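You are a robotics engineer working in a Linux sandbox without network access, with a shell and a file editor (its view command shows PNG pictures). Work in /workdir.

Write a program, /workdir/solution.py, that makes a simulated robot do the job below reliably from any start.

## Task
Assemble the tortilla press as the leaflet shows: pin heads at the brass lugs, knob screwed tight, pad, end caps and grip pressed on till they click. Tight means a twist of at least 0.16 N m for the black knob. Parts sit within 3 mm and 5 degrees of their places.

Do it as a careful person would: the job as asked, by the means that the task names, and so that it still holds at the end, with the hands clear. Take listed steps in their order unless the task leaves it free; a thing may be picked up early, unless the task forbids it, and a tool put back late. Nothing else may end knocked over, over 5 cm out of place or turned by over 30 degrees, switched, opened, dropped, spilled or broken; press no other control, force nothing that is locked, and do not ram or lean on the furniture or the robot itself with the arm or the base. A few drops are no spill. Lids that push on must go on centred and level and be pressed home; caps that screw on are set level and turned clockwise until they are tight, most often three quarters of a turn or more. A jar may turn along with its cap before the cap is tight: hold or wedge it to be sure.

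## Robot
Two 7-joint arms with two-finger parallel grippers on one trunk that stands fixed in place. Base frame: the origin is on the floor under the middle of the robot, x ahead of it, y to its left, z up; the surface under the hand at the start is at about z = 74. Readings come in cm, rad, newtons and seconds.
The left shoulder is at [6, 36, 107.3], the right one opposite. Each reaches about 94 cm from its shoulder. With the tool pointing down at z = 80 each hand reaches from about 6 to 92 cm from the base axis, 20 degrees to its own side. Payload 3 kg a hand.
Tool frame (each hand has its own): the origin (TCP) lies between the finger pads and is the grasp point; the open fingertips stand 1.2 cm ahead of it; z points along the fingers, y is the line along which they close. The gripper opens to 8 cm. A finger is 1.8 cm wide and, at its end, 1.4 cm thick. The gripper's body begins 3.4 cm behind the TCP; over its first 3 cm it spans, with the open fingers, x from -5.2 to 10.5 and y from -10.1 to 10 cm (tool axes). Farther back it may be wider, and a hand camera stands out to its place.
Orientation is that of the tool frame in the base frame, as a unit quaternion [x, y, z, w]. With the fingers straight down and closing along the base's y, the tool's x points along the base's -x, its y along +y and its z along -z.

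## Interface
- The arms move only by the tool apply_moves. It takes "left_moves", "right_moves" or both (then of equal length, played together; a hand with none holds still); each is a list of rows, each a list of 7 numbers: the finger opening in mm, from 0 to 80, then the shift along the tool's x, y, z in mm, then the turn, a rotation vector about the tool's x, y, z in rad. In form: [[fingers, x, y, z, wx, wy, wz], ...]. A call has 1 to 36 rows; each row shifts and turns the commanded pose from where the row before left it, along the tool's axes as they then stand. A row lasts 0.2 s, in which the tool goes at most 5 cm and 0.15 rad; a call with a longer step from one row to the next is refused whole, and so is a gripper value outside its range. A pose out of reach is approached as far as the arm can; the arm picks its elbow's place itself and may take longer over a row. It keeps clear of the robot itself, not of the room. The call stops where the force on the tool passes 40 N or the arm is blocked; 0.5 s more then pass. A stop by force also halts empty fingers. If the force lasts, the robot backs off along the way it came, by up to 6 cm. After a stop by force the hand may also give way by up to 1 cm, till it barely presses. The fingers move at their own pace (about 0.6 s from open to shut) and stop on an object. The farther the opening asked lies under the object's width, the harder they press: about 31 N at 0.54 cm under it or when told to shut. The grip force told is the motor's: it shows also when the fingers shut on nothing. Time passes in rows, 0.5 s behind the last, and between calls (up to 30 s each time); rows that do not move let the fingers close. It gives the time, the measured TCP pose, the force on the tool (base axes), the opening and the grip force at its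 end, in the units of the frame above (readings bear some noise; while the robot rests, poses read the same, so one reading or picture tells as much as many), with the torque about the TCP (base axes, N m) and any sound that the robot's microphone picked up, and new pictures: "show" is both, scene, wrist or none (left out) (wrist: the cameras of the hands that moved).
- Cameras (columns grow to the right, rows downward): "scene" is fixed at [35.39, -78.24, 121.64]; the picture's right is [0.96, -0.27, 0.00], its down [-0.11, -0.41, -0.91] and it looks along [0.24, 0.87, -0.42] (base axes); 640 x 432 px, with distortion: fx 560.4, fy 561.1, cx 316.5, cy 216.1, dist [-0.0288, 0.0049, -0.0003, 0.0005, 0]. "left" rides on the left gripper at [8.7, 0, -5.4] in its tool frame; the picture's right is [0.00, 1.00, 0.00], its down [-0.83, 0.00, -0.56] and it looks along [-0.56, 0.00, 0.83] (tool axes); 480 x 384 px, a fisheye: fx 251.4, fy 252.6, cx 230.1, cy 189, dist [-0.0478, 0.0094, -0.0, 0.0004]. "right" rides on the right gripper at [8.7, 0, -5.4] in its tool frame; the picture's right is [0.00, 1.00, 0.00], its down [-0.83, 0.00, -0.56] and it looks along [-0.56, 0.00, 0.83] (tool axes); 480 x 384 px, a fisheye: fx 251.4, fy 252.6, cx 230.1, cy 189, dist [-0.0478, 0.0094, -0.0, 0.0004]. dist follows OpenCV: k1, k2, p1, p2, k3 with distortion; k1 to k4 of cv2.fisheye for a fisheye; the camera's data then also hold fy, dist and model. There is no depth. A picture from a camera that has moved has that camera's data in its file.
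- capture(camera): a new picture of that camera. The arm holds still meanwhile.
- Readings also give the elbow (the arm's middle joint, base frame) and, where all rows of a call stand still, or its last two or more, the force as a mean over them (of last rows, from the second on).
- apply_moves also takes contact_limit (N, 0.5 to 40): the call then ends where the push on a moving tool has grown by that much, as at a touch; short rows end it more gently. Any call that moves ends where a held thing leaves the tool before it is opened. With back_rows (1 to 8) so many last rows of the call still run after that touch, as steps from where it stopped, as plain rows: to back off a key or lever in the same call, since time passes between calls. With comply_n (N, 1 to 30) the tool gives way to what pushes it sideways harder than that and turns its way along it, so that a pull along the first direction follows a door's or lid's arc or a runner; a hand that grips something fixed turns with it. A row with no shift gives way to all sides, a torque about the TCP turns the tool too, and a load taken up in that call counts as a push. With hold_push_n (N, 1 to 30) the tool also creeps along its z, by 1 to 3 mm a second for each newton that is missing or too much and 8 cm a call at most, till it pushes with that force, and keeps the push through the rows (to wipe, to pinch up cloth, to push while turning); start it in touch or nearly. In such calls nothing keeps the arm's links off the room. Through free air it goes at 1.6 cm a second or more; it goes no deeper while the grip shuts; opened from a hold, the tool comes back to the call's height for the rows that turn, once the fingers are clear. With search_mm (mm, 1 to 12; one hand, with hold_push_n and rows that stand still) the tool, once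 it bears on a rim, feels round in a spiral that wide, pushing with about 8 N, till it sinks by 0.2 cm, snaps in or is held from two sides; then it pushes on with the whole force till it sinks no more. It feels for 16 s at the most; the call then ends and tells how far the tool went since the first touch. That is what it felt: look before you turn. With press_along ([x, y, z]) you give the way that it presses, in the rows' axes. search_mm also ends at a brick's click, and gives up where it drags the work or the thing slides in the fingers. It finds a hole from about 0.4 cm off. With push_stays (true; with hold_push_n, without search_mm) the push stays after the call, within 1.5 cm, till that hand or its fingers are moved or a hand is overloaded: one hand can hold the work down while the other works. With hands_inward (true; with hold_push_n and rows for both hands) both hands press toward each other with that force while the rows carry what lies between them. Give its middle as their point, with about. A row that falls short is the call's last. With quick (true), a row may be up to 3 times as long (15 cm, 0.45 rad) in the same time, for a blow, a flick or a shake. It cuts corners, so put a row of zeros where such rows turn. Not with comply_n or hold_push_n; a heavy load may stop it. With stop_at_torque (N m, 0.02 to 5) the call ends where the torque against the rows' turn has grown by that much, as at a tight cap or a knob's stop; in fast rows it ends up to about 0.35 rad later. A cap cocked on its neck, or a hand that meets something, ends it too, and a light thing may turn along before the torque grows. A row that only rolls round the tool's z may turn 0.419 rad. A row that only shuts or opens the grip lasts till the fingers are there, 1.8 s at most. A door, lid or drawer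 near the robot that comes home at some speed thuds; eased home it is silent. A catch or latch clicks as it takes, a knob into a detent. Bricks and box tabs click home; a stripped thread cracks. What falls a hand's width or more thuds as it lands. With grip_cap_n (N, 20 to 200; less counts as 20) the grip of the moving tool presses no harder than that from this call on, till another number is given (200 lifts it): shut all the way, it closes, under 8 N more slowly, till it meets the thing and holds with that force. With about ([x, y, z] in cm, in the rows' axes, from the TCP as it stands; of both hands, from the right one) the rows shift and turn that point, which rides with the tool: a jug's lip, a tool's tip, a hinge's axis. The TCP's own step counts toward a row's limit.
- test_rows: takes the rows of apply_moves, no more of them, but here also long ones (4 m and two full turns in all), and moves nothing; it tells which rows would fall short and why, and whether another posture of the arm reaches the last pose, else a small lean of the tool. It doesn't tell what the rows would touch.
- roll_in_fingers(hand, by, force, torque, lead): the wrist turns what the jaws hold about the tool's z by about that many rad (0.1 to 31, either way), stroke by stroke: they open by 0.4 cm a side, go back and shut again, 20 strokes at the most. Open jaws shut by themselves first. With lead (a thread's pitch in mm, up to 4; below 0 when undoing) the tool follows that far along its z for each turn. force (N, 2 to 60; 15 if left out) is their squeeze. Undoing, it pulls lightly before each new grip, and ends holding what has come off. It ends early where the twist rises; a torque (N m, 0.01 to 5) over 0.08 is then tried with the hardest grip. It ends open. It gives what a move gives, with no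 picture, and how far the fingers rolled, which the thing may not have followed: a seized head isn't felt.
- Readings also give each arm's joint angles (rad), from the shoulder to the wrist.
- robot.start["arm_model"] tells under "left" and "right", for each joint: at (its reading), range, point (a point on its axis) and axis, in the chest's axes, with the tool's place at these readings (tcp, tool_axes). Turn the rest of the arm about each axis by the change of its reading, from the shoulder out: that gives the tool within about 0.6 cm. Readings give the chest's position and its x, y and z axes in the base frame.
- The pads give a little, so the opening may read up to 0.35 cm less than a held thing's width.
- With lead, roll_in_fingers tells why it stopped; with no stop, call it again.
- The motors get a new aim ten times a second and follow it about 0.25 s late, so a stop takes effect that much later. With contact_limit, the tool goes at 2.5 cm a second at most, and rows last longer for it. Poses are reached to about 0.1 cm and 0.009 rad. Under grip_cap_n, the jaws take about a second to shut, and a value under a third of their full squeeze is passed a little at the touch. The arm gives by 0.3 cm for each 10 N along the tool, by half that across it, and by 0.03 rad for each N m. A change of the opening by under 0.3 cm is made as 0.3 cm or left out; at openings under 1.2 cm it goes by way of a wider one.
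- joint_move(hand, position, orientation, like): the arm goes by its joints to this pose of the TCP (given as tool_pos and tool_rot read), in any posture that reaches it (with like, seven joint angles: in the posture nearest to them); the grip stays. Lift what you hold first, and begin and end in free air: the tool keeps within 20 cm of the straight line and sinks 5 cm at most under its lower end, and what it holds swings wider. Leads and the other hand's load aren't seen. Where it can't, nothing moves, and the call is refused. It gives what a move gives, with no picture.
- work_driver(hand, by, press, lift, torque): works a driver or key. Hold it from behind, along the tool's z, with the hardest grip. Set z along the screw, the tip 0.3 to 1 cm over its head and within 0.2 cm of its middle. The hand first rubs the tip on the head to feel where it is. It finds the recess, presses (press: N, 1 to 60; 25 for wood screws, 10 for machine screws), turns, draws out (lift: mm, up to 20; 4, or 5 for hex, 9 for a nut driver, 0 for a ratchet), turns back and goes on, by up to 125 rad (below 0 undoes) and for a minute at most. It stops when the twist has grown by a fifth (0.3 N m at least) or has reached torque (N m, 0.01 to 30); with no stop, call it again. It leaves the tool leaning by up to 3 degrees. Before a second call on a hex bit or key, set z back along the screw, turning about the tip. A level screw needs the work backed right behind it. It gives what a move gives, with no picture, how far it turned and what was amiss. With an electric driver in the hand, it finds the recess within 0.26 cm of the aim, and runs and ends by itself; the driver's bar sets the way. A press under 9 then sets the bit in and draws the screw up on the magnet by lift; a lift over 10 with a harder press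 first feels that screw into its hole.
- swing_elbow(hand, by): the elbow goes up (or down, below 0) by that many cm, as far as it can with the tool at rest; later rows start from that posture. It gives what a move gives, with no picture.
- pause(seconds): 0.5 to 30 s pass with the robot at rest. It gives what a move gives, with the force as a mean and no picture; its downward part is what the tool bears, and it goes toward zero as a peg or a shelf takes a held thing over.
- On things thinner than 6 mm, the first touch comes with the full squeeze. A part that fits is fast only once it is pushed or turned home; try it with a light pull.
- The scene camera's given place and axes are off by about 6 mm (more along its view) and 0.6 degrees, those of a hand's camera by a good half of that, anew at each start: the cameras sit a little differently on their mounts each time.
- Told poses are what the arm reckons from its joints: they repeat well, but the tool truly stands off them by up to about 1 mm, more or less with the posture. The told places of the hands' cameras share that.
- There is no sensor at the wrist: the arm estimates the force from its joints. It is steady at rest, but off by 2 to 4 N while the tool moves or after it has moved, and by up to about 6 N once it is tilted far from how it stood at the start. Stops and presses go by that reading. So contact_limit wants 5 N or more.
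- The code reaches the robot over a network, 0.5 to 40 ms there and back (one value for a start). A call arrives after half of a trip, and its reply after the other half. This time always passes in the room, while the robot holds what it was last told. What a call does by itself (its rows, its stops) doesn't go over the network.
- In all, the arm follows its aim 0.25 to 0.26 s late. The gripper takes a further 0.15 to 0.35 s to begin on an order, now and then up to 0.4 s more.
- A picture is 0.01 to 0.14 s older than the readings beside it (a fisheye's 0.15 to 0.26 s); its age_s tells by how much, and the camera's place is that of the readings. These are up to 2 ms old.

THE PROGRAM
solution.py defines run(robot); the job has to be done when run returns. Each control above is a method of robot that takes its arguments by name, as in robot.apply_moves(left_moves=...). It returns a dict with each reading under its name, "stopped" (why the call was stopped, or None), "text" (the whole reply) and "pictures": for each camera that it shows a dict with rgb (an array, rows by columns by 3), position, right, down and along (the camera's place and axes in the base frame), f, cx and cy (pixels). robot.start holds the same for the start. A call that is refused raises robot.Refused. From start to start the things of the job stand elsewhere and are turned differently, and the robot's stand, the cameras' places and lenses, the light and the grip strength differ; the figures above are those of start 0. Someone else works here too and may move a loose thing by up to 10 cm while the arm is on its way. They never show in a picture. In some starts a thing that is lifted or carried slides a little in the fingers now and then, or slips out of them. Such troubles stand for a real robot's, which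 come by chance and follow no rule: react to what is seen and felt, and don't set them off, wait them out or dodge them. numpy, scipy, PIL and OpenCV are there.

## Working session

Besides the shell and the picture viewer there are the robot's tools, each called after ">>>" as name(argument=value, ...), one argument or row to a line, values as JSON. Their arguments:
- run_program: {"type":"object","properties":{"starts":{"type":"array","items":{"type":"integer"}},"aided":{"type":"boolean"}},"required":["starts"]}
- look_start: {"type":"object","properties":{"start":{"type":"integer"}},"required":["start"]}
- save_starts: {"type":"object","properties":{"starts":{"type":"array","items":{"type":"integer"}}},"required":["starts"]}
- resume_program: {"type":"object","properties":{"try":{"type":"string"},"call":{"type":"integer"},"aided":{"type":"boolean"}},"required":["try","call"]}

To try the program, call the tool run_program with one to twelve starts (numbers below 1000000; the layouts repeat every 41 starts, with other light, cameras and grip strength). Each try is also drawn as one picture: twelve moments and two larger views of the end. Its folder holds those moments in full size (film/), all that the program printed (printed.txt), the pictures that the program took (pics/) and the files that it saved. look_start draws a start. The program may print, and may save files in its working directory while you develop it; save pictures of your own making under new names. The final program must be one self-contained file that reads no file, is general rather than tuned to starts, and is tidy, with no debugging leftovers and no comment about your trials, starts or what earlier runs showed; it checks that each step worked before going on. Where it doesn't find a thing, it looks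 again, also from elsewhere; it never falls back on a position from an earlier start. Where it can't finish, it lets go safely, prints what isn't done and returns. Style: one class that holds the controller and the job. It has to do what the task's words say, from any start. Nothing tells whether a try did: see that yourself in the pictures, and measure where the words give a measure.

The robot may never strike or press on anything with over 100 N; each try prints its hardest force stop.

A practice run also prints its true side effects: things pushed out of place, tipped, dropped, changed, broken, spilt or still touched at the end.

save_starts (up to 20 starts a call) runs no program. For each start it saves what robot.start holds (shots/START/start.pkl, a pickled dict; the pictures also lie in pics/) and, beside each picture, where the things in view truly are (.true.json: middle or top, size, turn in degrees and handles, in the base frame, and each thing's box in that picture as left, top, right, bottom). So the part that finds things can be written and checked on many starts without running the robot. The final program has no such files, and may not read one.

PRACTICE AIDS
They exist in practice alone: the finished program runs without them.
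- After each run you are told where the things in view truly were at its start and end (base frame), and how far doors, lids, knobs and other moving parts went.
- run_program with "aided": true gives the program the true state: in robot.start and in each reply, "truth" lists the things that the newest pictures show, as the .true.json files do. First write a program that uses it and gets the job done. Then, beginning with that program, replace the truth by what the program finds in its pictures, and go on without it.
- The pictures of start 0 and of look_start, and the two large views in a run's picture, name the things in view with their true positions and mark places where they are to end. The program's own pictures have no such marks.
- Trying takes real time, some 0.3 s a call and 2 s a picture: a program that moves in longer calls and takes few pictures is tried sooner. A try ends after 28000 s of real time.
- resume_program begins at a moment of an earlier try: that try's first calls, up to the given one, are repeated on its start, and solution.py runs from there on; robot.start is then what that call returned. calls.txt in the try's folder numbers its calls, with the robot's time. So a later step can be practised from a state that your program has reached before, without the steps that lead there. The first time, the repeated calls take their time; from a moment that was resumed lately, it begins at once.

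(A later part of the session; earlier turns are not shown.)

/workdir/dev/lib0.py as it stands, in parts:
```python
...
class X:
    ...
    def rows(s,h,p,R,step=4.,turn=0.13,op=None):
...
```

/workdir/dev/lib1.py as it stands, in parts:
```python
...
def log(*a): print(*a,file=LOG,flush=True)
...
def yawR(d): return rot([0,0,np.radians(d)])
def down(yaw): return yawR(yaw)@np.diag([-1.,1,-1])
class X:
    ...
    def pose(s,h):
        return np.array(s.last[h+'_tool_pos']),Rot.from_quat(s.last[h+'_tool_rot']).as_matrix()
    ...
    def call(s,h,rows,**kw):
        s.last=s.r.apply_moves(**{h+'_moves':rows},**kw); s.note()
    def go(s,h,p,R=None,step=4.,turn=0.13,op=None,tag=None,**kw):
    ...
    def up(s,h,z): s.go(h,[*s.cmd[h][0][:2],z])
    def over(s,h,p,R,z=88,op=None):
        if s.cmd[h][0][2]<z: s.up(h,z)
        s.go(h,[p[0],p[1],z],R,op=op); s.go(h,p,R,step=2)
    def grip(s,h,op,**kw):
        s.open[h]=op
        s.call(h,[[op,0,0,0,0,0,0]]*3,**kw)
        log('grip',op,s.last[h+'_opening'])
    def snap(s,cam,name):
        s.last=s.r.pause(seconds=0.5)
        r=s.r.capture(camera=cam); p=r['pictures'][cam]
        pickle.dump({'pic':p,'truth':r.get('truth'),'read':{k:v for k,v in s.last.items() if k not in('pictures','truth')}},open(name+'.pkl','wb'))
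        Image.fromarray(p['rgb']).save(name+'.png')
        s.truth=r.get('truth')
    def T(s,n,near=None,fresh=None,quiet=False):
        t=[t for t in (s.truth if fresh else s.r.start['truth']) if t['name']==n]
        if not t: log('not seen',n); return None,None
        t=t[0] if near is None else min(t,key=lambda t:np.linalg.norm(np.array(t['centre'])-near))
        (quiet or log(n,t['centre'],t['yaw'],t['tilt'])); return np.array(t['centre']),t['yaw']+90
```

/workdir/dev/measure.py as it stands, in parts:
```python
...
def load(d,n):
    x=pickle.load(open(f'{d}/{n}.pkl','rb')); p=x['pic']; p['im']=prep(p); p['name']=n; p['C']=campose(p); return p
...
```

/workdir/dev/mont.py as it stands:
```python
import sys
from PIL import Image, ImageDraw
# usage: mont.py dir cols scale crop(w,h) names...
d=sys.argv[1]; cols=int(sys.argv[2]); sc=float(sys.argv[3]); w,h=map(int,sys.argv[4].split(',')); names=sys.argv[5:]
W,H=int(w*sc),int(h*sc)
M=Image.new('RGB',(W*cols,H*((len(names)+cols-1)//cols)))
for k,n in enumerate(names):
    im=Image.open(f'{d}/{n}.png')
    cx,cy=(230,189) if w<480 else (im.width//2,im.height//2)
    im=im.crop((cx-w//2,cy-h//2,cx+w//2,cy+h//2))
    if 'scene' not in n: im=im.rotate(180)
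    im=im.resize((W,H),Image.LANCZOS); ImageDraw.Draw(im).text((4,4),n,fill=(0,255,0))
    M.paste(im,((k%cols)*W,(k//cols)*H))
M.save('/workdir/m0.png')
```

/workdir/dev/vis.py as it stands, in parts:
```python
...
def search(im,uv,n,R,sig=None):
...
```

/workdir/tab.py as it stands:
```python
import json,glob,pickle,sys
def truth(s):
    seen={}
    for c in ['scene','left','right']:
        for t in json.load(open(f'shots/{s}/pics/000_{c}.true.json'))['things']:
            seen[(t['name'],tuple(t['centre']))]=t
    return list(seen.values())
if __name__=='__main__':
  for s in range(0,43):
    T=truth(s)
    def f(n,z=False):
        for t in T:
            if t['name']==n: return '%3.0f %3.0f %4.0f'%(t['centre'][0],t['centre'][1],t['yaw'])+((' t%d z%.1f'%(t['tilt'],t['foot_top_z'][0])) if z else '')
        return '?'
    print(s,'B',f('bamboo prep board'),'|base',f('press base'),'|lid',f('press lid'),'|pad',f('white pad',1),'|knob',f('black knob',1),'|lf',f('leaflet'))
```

View /workdir/m0.png

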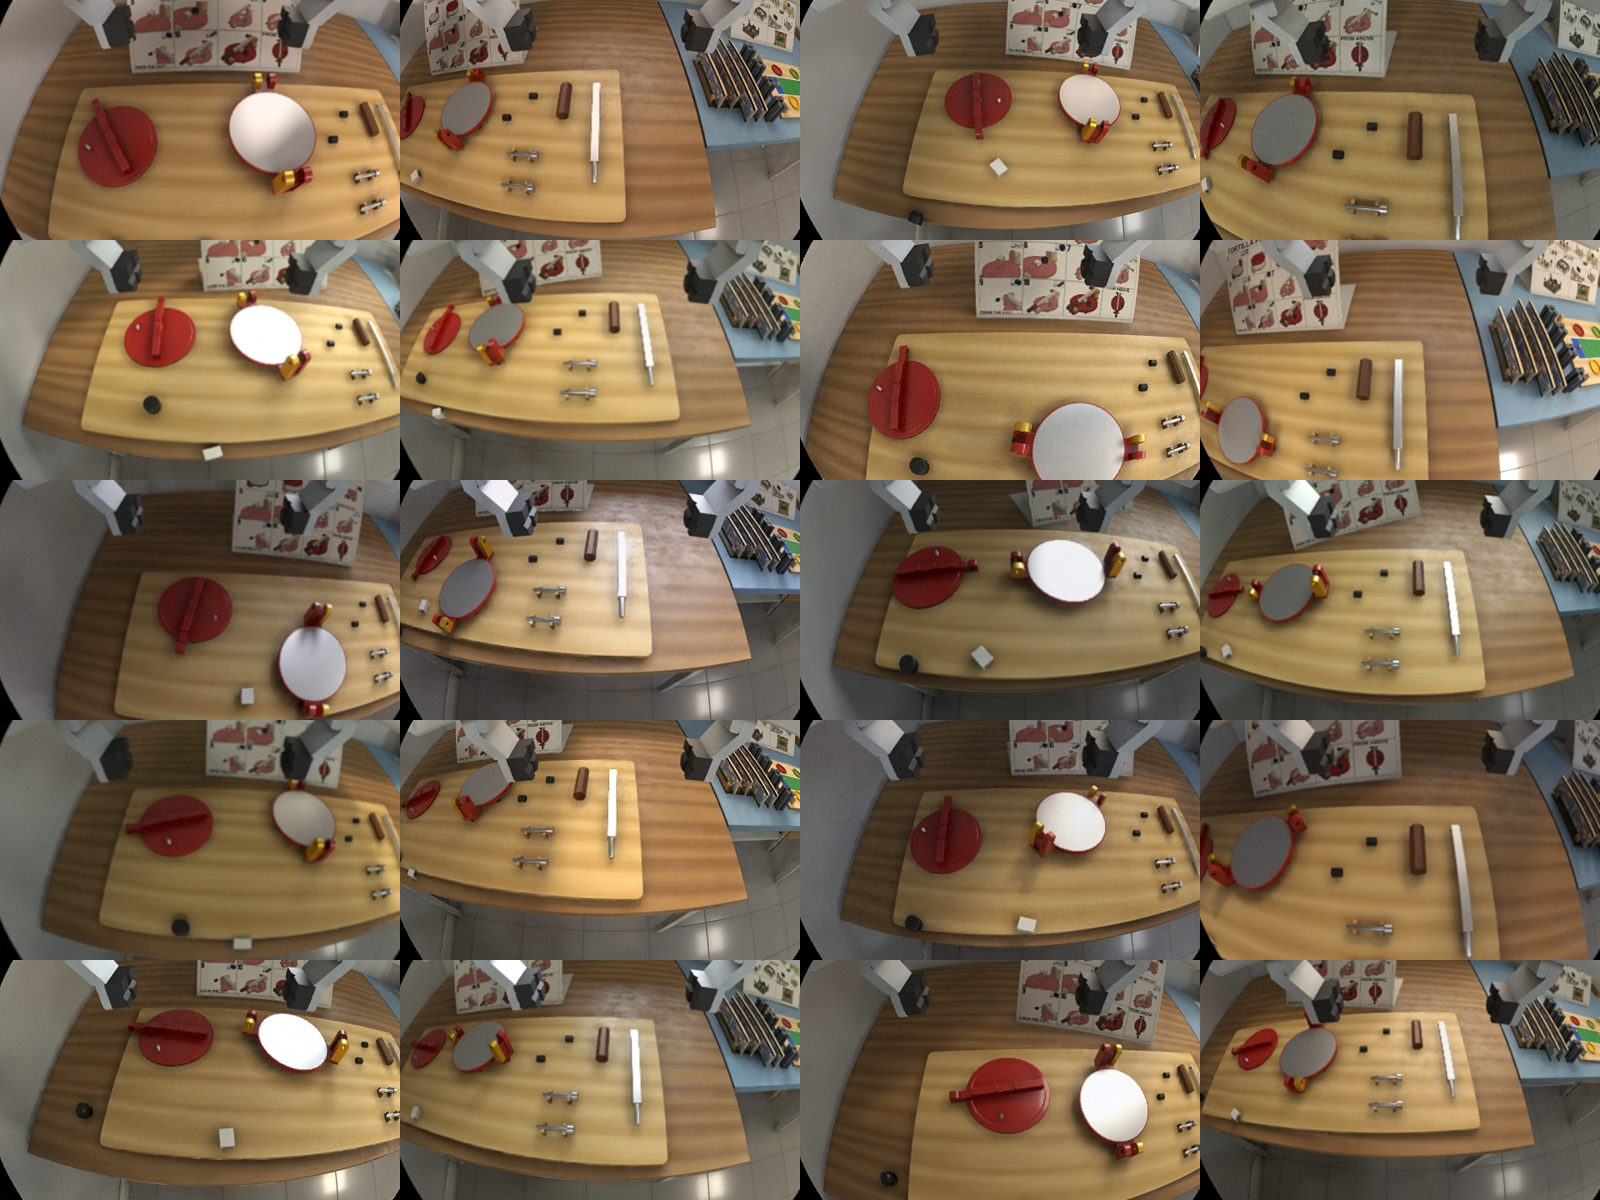

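```bash
cd /workdir && tail -14 runs/008_start38/log.txt
cat dev/lib1.py > solution.py; cat >> solution.py <<'E'
def run(robot):
    x=X(robot); L,R='left','right'
    c,by=x.T('press base'); B,_=x.T('bamboo prep board')
    sg=-1 if abs((by+180)%360-180)<90 else 1
    h=R; x.go(L,[40,32,102],down(0))
    def lug(c,by,z): return np.array([*(c+yawR(by)@[10.42*sg,0,0])[:2],75.4+(6.0 if sg>0 else 3.8)+z])
    ty=(by+90)%180-90; off=ty-by
    x.over(h,lug(c,by,0),down(ty),z=92,op=70); x.grip(h,0)
    x.go(h,lug(c,by,.9),step=.3,tag='lift')
    def leg(c0,y0,c1,y1):
        n=int(np.ceil(max(np.linalg.norm(c1-c0)/1.,abs(y1-y0)/4.))); rows=[]; p0,R0=lug(c0,y0,.9),down(y0+off)
        for i in range(1,n+1):
            p1,R1=lug(c0+(c1-c0)*i/n,y0+(y1-y0)*i/n,.9),down(y0+(y1-y0)*i/n+off)
            rows.append([0,*(R0.T@(p1-p0)*10),*Rot.from_matrix(R0.T@R1).as_rotvec()]); p0,R0=p1,R1
        x.call(h,[[float(v) for v in r] for r in rows],contact_limit=25); x.cmd[h]=(p0,R0)
        log('leg',c1[:2].round(1),round(y1),'F',x.last[h+'_contact_force'],'T',x.last[h+'_ft_torque'],x.last[h+'_opening'],(x.pose(h)[0]-p0).round(2))
        x.snap(h,'leg'); x.T('press base',fresh=1)
        if x.last['stopped']: raise SystemExit
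    g=B+[-5,-2,0]; g[2]=c[2]; d=60 if sg<0 else -60
    m=g+[5,0,0]
    leg(c,by,m,by); leg(m,by,m,by+d); leg(m,by+d,g,by+d); leg(g,by+d,g+[3,2,0],by+d*.3); leg(g+[3,2,0],by+d*.3,g+[5,0,0],by+d*.3); leg(g+[5,0,0],by+d*.3,g,by+d*1.4)
    x.go(h,lug(g,by+d*1.4,0),step=.3,tag='down'); x.grip(h,70); x.up(h,95); x.snap(h,'end'); x.T('press base',fresh=1)
E
```

```text
truth press base [57.0, 0.2, 79.3] -19.0 0
[60.67, 10.89, 92.96] [-0.507, 0.862, -0.001, 0.0]
[60.67, 10.89, 92.96] [-0.507, 0.862, -0.001, 0.0]
[60.67, 10.89, 92.97] [-0.507, 0.862, -0.001, 0.0]
[60.67, 10.89, 92.96] [-0.507, 0.862, -0.001, 0.0]
[60.67, 10.89, 92.96] [-0.507, 0.862, -0.001, 0.0]
[60.67, 10.89, 92.96] [-0.507, 0.862, -0.001, 0.0]
[60.67, 10.89, 92.96] [-0.507, 0.862, -0.001, 0.0]
[60.67, 10.89, 92.96] [-0.507, 0.862, -0.001, 0.0]
[60.67, 10.77, 92.99] [-0.507, 0.862, -0.001, 0.0]
[60.66, 10.76, 92.96] [-0.507, 0.862, -0.001, 0.0]
[60.66, 10.76, 92.96] [-0.507, 0.862, -0.001, 0.0]
[60.58, 10.69, 92.99] [-0.507, 0.862, -0.002, 0.0]
[60.6, 10.71, 92.95] [-0.507, 0.862, -0.001, 0.0]
```

>>> run_program(
  starts=[22,35],
  aided=true,
)

```text
start 22: the program ran to its end; ended at 45 s after 28 calls; force stops 0; side effects: none; picture: runs/018_start22/film.png
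truly, at the start (base frame, cm): press base middle [73.8, -5.9, 79.3], turned 78.0 degrees; press lid middle [62.8, 22.6, 76.9], turned 83.0 degrees; press lever middle [66.0, -39.9, 76.2], turned -90.0 degrees; steel pin middle [52.8, -25.7, 77.0], turned -180.0 degrees; steel pin middle [59.3, -25.7, 77.0], turned -180.0 degrees; white pad middle [50.8, 6.6, 76.3], turned 176.0 degrees; black knob middle [47.7, 36.2, 76.8], turned 50.0 degrees; wooden grip middle [72.7, -32.9, 76.7], turned -90.0 degrees; black end cap middle [68.4, -19.5, 76.2], turned 90.0 degrees; black end cap middle [74.4, -24.9, 76.2], turned 90.0 degrees; bamboo prep board middle [65.3, -4.4, 75.5], turned -90.0 degrees
truly, at the end (base frame, cm): press base middle [60.7, -6.7, 79.3], turned -6.0 degrees; press lid middle [62.7, 22.6, 76.9], turned 83.0 degrees; press lever middle [66.0, -39.9, 76.2], turned -90.0 degrees; steel pin middle [52.8, -25.7, 77.0], turned -180.0 degrees; steel pin middle [59.3, -25.7, 77.0], turned -180.0 degrees; white pad middle [50.8, 6.6, 76.3], turned 176.0 degrees; black knob middle [47.7, 36.2, 76.8], turned 50.0 degrees; wooden grip middle [72.7, -32.9, 76.7], turned -90.0 degrees; black end cap middle [68.4, -19.5, 76.2], turned 89.0 degrees; black end cap middle [74.4, -24.9, 76.2], turned 89.0 degrees; bamboo prep board middle [65.3, -4.4, 75.5], turned -90.0 degrees; leaflet middle [100.7, -8.4, 87.3], turned -86.0 degrees

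start 35: the program ran to its end; ended at 42 s after 28 calls; force stops 0; side effects: none; picture: runs/018_start35/film.png
truly, at the start (base frame, cm): press base middle [69.1, -8.7, 79.3], turned -89.0 degrees; press lid middle [72.9, 15.0, 76.9], turned -171.0 degrees; press lever middle [68.4, -44.2, 76.2], turned -89.0 degrees; steel pin middle [55.0, -30.3, 77.0], turned -179.0 degrees; steel pin middle [61.5, -30.1, 77.0], turned -179.0 degrees; white pad middle [49.9, 10.6, 76.3], turned -25.0 degrees; black knob middle [53.7, 36.2, 75.5], turned -161.0 degrees; wooden grip middle [75.0, -37.1, 76.7], turned -89.0 degrees; black end cap middle [70.5, -23.8, 76.2], turned 91.0 degrees; black end cap middle [76.6, -29.1, 76.2], turned 91.0 degrees; bamboo prep board middle [67.1, -8.7, 75.5], turned -89.0 degrees
truly, at the end (base frame, cm): press base middle [66.8, -11.3, 79.3], turned -37.0 degrees; press lid middle [72.9, 15.0, 76.9], turned -171.0 degrees; press lever middle [68.4, -44.2, 76.2], turned -89.0 degrees; steel pin middle [55.0, -30.3, 77.0], turned -179.0 degrees; steel pin middle [61.5, -30.1, 77.0], turned -179.0 degrees; white pad middle [49.9, 10.6, 76.3], turned -25.0 degrees; black knob middle [53.7, 36.2, 75.5], turned -161.0 degrees; wooden grip middle [75.0, -37.1, 76.7], turned -89.0 degrees; black end cap middle [70.5, -23.8, 76.2], turned 91.0 degrees; black end cap middle [76.6, -29.1, 76.2], turned 91.0 degrees; bamboo prep board middle [67.1, -8.8, 75.5], turned -89.0 degrees; leaflet middle [101.2, -10.9, 87.3], turned -99.0 degrees
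```

```bash
cd /workdir; cat runs/018*/log.txt runs/019*/log.txt
```

```text
press base [73.8, -5.9, 79.3] 78.0 0
bamboo prep board [65.3, -4.4, 75.5] -90.0 0
grip 0 4.3
lift at [63.6  -3.8  81.96] err [-0.01 -0.07 -0.34] F [1.5, -0.3, -8.7]
leg [65.3 -6.4] 168 F [0.6, 0.0, -10.1] T [0.2, 0.49, 0.02] 4.28 [ 0.   -0.05 -0.11]
press base [65.6, -6.5, 79.4] 78.0 1
leg [65.3 -6.4] 108 F [-0.8, 0.9, -12.0] T [1.08, 0.35, 0.09] 4.29 [ 0.07 -0.03 -0.1 ]
press base [65.6, -6.7, 79.6] 18.0 0
leg [60.3 -6.4] 108 F [-0.1, -0.3, -11.6] T [1.25, 0.39, -0.07] 4.29 [ 0.15 -0.   -0.08]
press base [60.5, -6.8, 79.6] 18.0 0
leg [63.3 -4.4] 150 F [0.1, 0.9, -12.1] T [0.59, 1.12, -0.04] 4.29 [ 0.19 -0.07 -0.01]
press base [63.8, -4.7, 79.7] 60.0 0
leg [65.3 -6.4] 150 F [0.0, 1.4, -12.3] T [0.5, 1.08, 0.03] 4.29 [ 0.17 -0.07 -0.02]
press base [65.8, -6.7, 79.7] 60.0 0
leg [60.3 -6.4] 84 F [-0.5, -0.6, -10.6] T [1.31, -0.03, -0.08] 4.3 [ 0.22 -0.01 -0.04]
press base [60.6, -6.8, 79.7] -6.0 0
down at [61.66  3.93 81.89] err [ 0.27 -0.03  0.49] F [2.0, -0.5, 2.5]
grip 70 7.0
press base [60.7, -6.7, 79.3] -6.0 0
press base [69.1, -8.7, 79.3] -89.0 0
bamboo prep board [67.1, -8.7, 75.5] -89.0 0
grip 0 4.29
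lift at [58.66 -8.93 79.83] err [-0.02 -0.05 -0.27] F [0.1, -0.3, -7.9]
leg [ 67.1 -10.7] 1 F [3.2, 4.1, -7.5] T [-0.03, 0.15, 0.52] 4.32 [ 0.04  0.13 -0.1 ]
press base [67.4, -10.3, 79.6] -87.0 1
leg [ 67.1 -10.7] 61 F [2.5, -2.9, -4.8] T [-0.17, 0.02, -0.43] 4.64 [ 0.16 -0.25  0.04]
press base [69.0, -12.0, 79.6] -40.0 1
leg [ 62.1 -10.7] 61 F [2.4, 0.9, -5.9] T [-0.05, -0.12, -0.37] 4.67 [0.18 0.01 0.06]
press base [64.7, -12.0, 79.4] -44.0 1
leg [65.1 -8.7] 19 F [-4.1, 3.5, -4.7] T [-0.49, -0.11, 0.54] 4.35 [-0.05  0.09  0.05]
press base [65.1, -8.0, 79.3] -68.0 0
leg [ 67.1 -10.7] 19 F [-5.3, 3.1, -3.7] T [0.1, -0.12, 0.78] 4.42 [-0.1   0.14  0.03]
press base [66.8, -9.7, 79.3] -66.0 0
    >> stopped in row 17 (right hand): the held thing left the tool; the commanded pose is now the measured one
leg [ 62.1 -10.7] 85 F [-1.0, -0.9, -1.0] T [-0.02, -0.06, -0.37] 1.98 [ 0.27 -0.13  0.14]
press base [66.8, -11.3, 79.3] -37.0 0
down at [ 61.46 -21.21  80.24] err [ 0.27 -0.13  1.04] F [-8.4, -2.9, 19.4]
grip 70 6.94
press base [66.8, -11.3, 79.3] -37.0 0cat: 'runs/019*/log.txt': No such file or directory
```

```bash
cd /workdir && python3 - <<'E'
import pickle
for s in (22,35):
    x=pickle.load(open(f'runs/018_start{s}/leg.pkl','rb')); print(s,x['read']['right_finger_force'],x['read']['right_opening'])
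E
ls runs/006_start0/*.png runs/007_start32/*.png | xargs -n1 basename | tr '\n' ' '; cp runs/018_start22/leg.png /tmp/a22.png; cp runs/018_start35/leg.png /tmp/a35.png; cp runs/018_start22/end.png /tmp/e22.png; cp runs/009_start38/pin_pre.png runs/009_start38/cap_pre.png runs/008_start38/s1.png /tmp/; python3 dev/mont.py /tmp 3 1.15 480,384 a22 a35 e22 pin_pre cap_pre s1
```

```text
22 34.7 4.3
35 25.8 1.98
base_side.png base_top.png cap_-90_35.png cap_0_35.png cap_0_88.png cap_90_35.png film.png grip_0_35.png grip_0_88.png grip_60_35.png knob_0.png knob_top.png levA_0_88.png levA_80_35.png levB_0_88.png levB_80_35.png lid_-60.png lid_0.png lid_60.png lid_top.png pad_-60.png pad_0.png pad_60.png pin_-60_35.png pin_0_35.png pin_0_88.png pin_60_35.png pin_90_35.png short_-40.png short_-80.png short_40.png short_80.png tall_-40.png tall_-80.png tall_40.png tall_80.png Lbase_side.png Lbase_top.png Lfar_-45.png Lfar_-90.png Lfar_10.png Lnear_-45.png Lnear_-90.png Lnear_10.png Rbase_side.png Rbase_top.png Rfar_-10.png Rfar_45.png Rfar_90.png Rnear_-10.png Rnear_45.png Rnear_90.png cap_-90_35.png cap_0_35.png cap_0_75.png cap_90_30.png film.png fing_20_0.png fing_20_1.png fing_80_0.png fing_80_1.png grip_0_35.png grip_0_75.png grip_170_30.png grip_90_35.png knob_-90.png knob_0.png knob_90.png knob_top.png levA_-70_35.png levA_0_75.png levA_90_35.png levB_-70_35.png levB_0_75.png levB_90_35.png lid_-110.png lid_-60.png lid_0.png lid_110.png lid_60.png lid_top.png pad_-60.png pad_0.png pad_60.png pad_top.png pin_-60_35.png pin_0_32.png pin_0_80.png pin_60_35.png pin_90_35.png 
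```

View /workdir/m0.png

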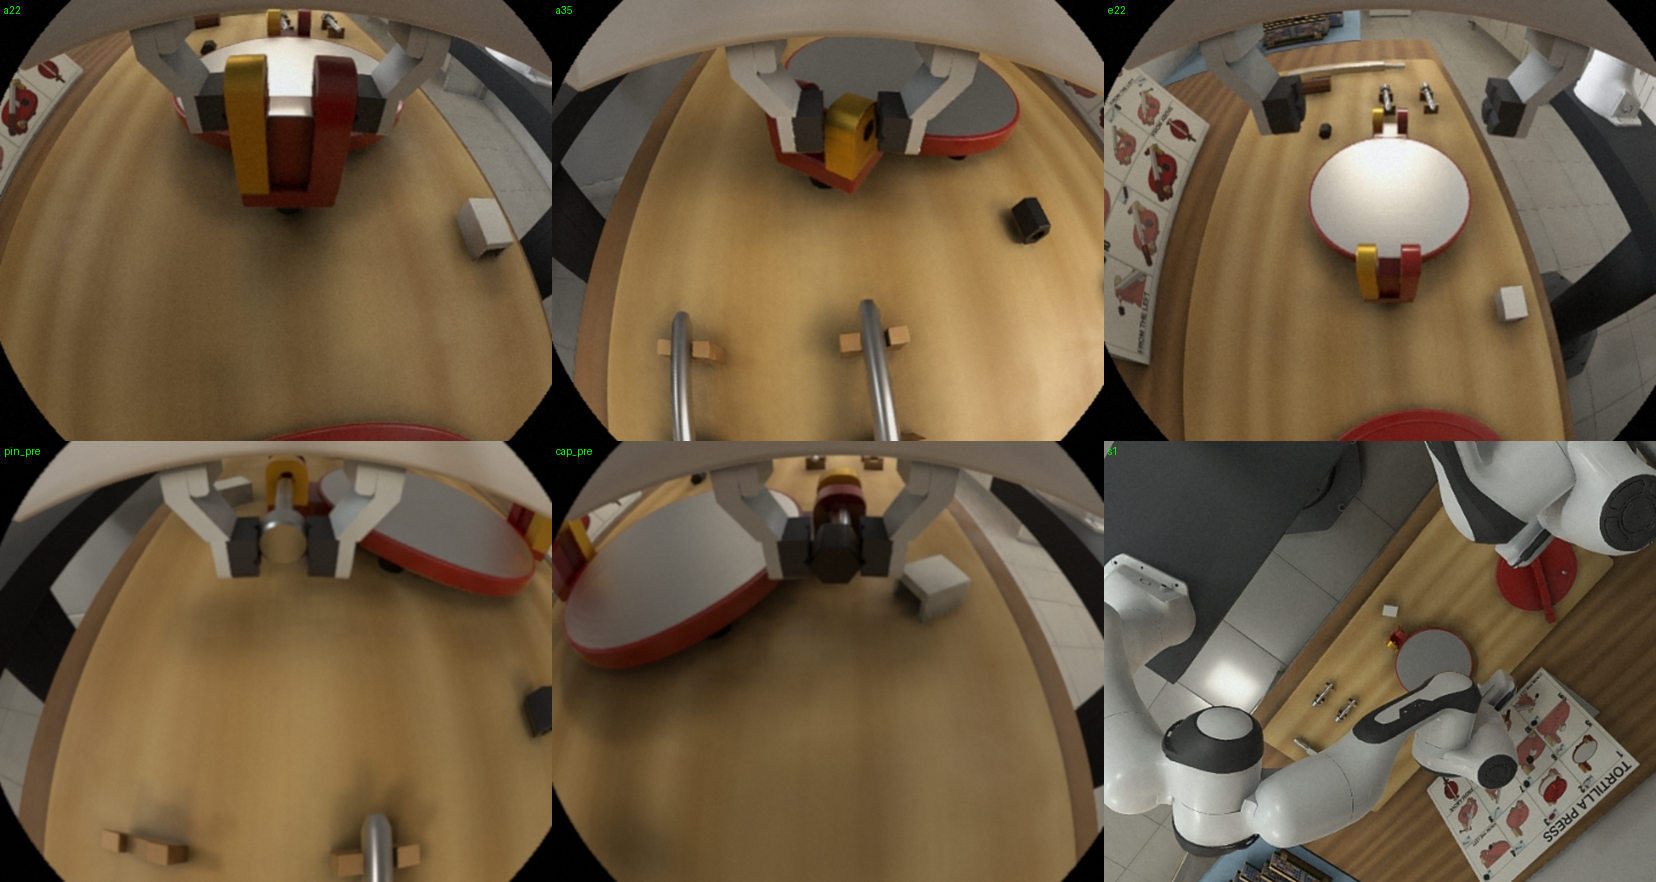

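```bash
cd /workdir
cat dev/lib1.py > solution.py; cat >> solution.py <<'E'
def run(robot):
    x=X(robot); L,R='left','right'; S={L:np.array([6,36.]),R:np.array([6,-36.])}; sg={L:-1,R:1}
    def az(h,p): return np.degrees(np.arctan2(p[1]-S[h][1],p[0]-6))
    def unw(h,p,y): m=az(h,p)+45*sg[h]; return m+(y-m+180)%360-180
    yaw={L:0,R:0}
    def home(h):
        p=[40,-32*sg[h],100]; x.last=robot.joint_move(hand=h,position=p,orientation=[0,1,0,0],like=[0,-.4,0,2.6,0,.9,0]); x.cmd[h]=x.pose(h); yaw[h]=0
    def rows(h,p,y):
        p0,R0=x.pose(h); out=[]; n=int(max(np.linalg.norm(p-p0)/4,abs(y-yaw[h])/8,1))+1
        for i in range(n):
            out.append([float(v) for v in [15,*(down(yaw[h]+(y-yaw[h])*i/n).T@(p-p0)/n*10),0,0,-np.radians(y-yaw[h])/n]])
        return out
    home(L); home(R); res=[]
    for c in ([54,-4],[56,6]):
      for by in (-30,0,30,60,90,150,180,210):
        ex=yawR(by)[:,0]; C=np.array([*c,89.])
        for P,H in ((R,L),(L,R)):
            if ex[1]*sg[P]<-.55: continue
            p=C-ex*12; q=C+ex*12.7; y=unw(P,p,by)
            if abs(y-az(P,p)-45*sg[P])>155: continue
            x.call(P,rows(P,p,y)); yaw[P]=y; out=[]
            for d in (0,180):
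                yy=unw(H,q,by+d)
                if abs(yy-az(H,q)-45*sg[H])>155: out.append('wrist'); continue
                t=robot.test_rows(**{H+'_moves':rows(H,q,yy)})['text']
                m=re.search(r'\(row \d+: ([^;]*); short by ([\d.]+)',t); out.append(m.group(1)[-14:]+' '+m.group(2) if m else 'ok' if 'fall short' not in t or 'none' in t else t[:80])
            dist=lambda a,h,b:np.linalg.norm((lambda t:S[h]+t*(b[:2]-S[h]))(np.clip((a[:2]-S[h])@(b[:2]-S[h])/np.sum((b[:2]-S[h])**2),0,1))-a[:2])
            log(c,by,'press',P[0],'gap %.0f'%min(dist(p,H,q),dist(q,P,p)),out,np.round(x.last[P+'_elbow']))
            x.call(P,rows(P,np.array([40,-32*sg[P],100.]),0)); home(P)
    log(t)
E
```

```text
(no output)
```

>>> run_program(
  starts=[9],
)

```text
start 9: the program ran to its end; ended at 233 s after 141 calls; force stops 0; side effects: none; picture: runs/019_start9/film.png
truly, at the start (base frame, cm): press base middle [57.2, 8.2, 79.3], turned -91.0 degrees; press lid middle [61.3, 29.6, 76.9], turned 76.0 degrees; press lever middle [55.2, -27.3, 76.2], turned -91.0 degrees; steel pin middle [42.3, -12.8, 77.0], turned 179.0 degrees; steel pin middle [48.8, -12.9, 77.0], turned 179.0 degrees; white pad middle [39.1, 28.5, 76.3], turned 50.0 degrees; black knob middle [44.8, 45.8, 76.8], turned -143.0 degrees; wooden grip middle [62.1, -20.4, 76.7], turned -91.0 degrees; black end cap middle [58.0, -6.9, 76.2], turned 89.0 degrees; black end cap middle [63.9, -12.5, 76.2], turned 89.0 degrees; bamboo prep board middle [55.2, 8.2, 75.5], turned -91.0 degrees; leaflet middle [89.5, 14.4, 87.3], turned -95.0 degrees
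truly, at the end (base frame, cm): press base middle [57.2, 8.2, 79.3], turned -91.0 degrees; press lid middle [61.3, 29.6, 76.9], turned 76.0 degrees; press lever middle [55.2, -27.3, 76.2], turned -91.0 degrees; steel pin middle [42.3, -12.8, 77.0], turned 179.0 degrees; steel pin middle [48.8, -12.9, 77.0], turned 179.0 degrees; white pad middle [39.1, 28.5, 76.3], turned 50.0 degrees; black knob middle [44.8, 45.8, 76.8], turned -143.0 degrees; wooden grip middle [62.1, -20.4, 76.7], turned -91.0 degrees; black end cap middle [58.0, -6.9, 76.2], turned 89.0 degrees; black end cap middle [63.9, -12.5, 76.2], turned 89.0 degrees; bamboo prep board middle [55.2, 8.2, 75.5], turned -91.0 degrees
```

```bash
cd /workdir && cat runs/019*/log.txt; python3 - <<'E'
from PIL import Image
M=Image.new('RGB',(1920,864))
for k,s in enumerate([7,16,35,4,40,33]): M.paste(Image.open(f'shots/{s}/pics/000_scene.png'),((k%3)*640,(k//3)*432))
M.save('m0.png')
E
```

```text
[54, -4] -30 press r gap 4 [' the other arm 1.8', ' the other arm 1.9'] [ 21. -29. 136.]
[54, -4] -30 press l gap 20 ['ok', 'ok'] [ 18.  29. 137.]
[54, -4] 0 press r gap 14 ['ok', 'ok'] [ 16. -30. 138.]
[54, -4] 0 press l gap 12 ['ok', 'ok'] [ 20.  27. 136.]
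[54, -4] 30 press r gap 21 ['ok', 'ok'] [ 15. -31. 138.]
[54, -4] 30 press l gap 1 [' the other arm 3.2', ' the other arm 1.6'] [ 23.  25. 133.]
[54, -4] 60 press r gap 25 ['ok', 'ok'] [ 16. -32. 138.]
[54, -4] 90 press r gap 25 ['wrist', 'ok'] [ 20. -32. 137.]
[54, -4] 150 press r gap 20 ['ok', 'ok'] [ 28. -30. 131.]
[54, -4] 150 press l gap 4 [' the other arm 0.8', ' the other arm 1.5'] [ 32.  22. 122.]
[54, -4] 180 press r gap 12 ['ok', 'ok'] [ 30. -29. 128.]
[54, -4] 180 press l gap 14 ['ok', 'ok'] [ 31.  25. 125.]
[54, -4] 210 press r gap 1 [' the other arm 0.7', ' the other arm 1.4'] [ 31. -27. 126.]
[54, -4] 210 press l gap 21 ['ok', 'ok'] [ 29.  27. 129.]
[56, 6] -30 press r gap 0 [' the other arm 1.0', ' the other arm 0.8'] [ 25. -24. 131.]
[56, 6] -30 press l gap 21 ['ok', 'ok'] [ 15.  31. 138.]
[56, 6] 0 press r gap 11 ['ok', 'ok'] [ 22. -27. 134.]
[56, 6] 0 press l gap 14 ['ok', 'ok'] [ 17.  30. 138.]
[56, 6] 30 press r gap 19 ['ok', 'ok'] [ 20. -29. 136.]
[56, 6] 30 press l gap 4 [' the other arm 1.1', ' the other arm 2.0'] [ 20.  29. 136.]
[56, 6] 60 press r gap 24 ['ok', 'ok'] [ 21. -29. 136.]
[56, 6] 90 press r gap 25 ['ok', 'ok'] [ 24. -30. 134.]
[56, 6] 150 press r gap 22 ['ok', 'ok'] [ 31. -27. 126.]
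[56, 6] 150 press l gap 0 [' the other arm 2.4', ' the other arm 2.6'] [ 31.  26. 126.]
[56, 6] 180 press r gap 14 ['ok', 'ok'] [ 33. -24. 121.]
[56, 6] 180 press l gap 11 [' the other arm 1.0', ' the other arm 1.0'] [ 31.  28. 128.]
[56, 6] 210 press r gap 4 [' the other arm 0.5', ' the other arm 3.0'] [ 33. -21. 118.]
[56, 6] 210 press l gap 19 ['ok', 'ok'] [ 28.  30. 130.]
every row is in reach
```

View /workdir/m0.png

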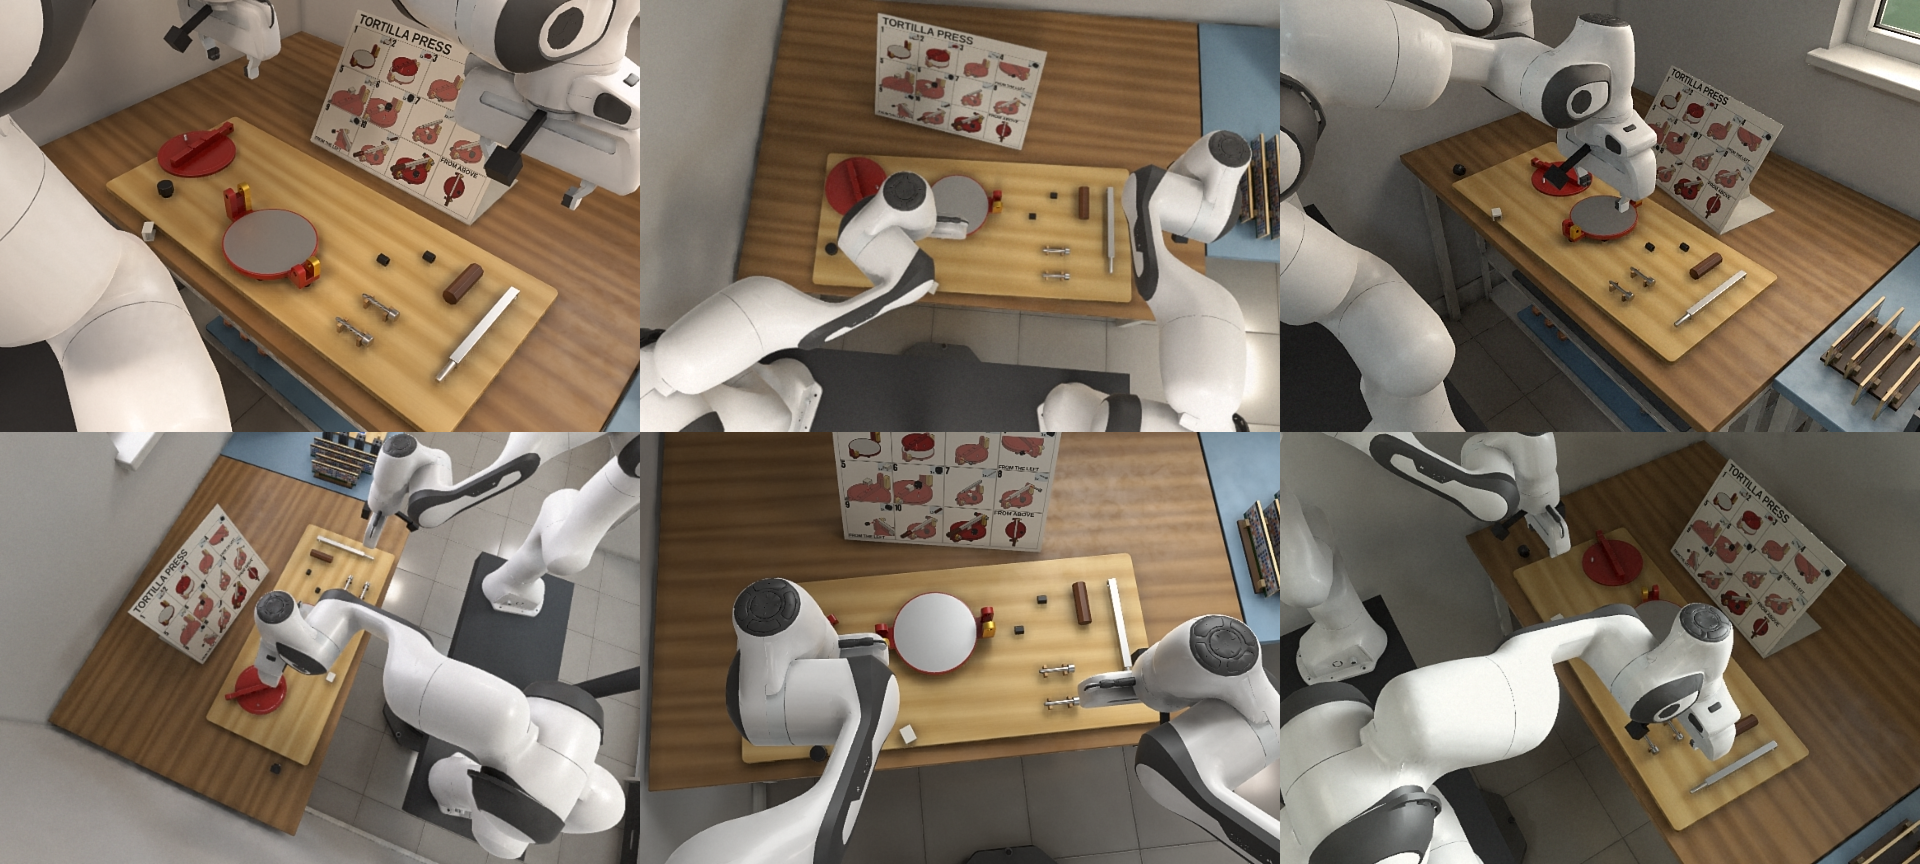

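```bash
cd /workdir && python3 - <<'E'
import pickle,numpy as np,cv2
from tab import truth
pts={7:[(300,31),(40,148),(230,420)],16:[(788-640,2),(738-640,275),(1195-640,330)],35:[(1400-1280,157),(1500-1280,116),(1712-1280,424)],4:[(50,720-432),(295,835-432),(405,530-432)],40:[(660-640,440-432),(649-640,790-432),(1100-640,748-432)],33:[(1465-1280,537-432),(1530-1280,511-432),(1560-1280,690-432)]}
for s,P in pts.items():
    p=pickle.load(open(f'shots/{s}/start.pkl','rb'))['pictures']['scene']
    K=np.array([[p['f'],0,p['cx']],[0,p['fy'],p['cy']],[0,0,1]]); B=np.array([t for t in truth(s) if 'board' in t['name']][0]['centre'][:2])
    n=cv2.undistortPoints(np.array(P,float)[:,None],K,np.array(p['dist']))[:,0]
    d=n[:,:1]*p['right']+n[:,1:]*p['down']+p['along']; X=p['position']+d*((74-p['position'][2])/d[:,2:])
    print(s,'board',B,'abs',X[:,:2].round().tolist(),'rel',(X[:,:2]-B).round().tolist())
E
```

```text
7 board [ 51.3 -13.1] abs [[116.0, 52.0], [31.0, 51.0], [17.0, -31.0]] rel [[65.0, 66.0], [-21.0, 65.0], [-34.0, -18.0]]
16 board [51.  -7.9] abs [[116.0, 52.0], [34.0, 52.0], [29.0, -67.0]] rel [[65.0, 60.0], [-17.0, 60.0], [-22.0, -59.0]]
35 board [67.1 -8.7] abs [[47.0, 60.0], [85.0, 63.0], [48.0, -62.0]] rel [[-20.0, 69.0], [18.0, 72.0], [-19.0, -54.0]]
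4 board [65.9  7. ] abs [[132.0, 69.0], [44.0, 68.0], [48.0, -45.0]] rel [[66.0, 62.0], [-21.0, 61.0], [-18.0, -52.0]]
40 board [66.6 13.5] abs [[124.0, 75.0], [46.0, 73.0], [46.0, -14.0]] rel [[57.0, 61.0], [-21.0, 60.0], [-21.0, -27.0]]
33 board [66.7 -4.6] abs [[45.0, 57.0], [67.0, 56.0], [44.0, -3.0]] rel [[-21.0, 61.0], [-0.0, 61.0], [-23.0, 2.0]]
```

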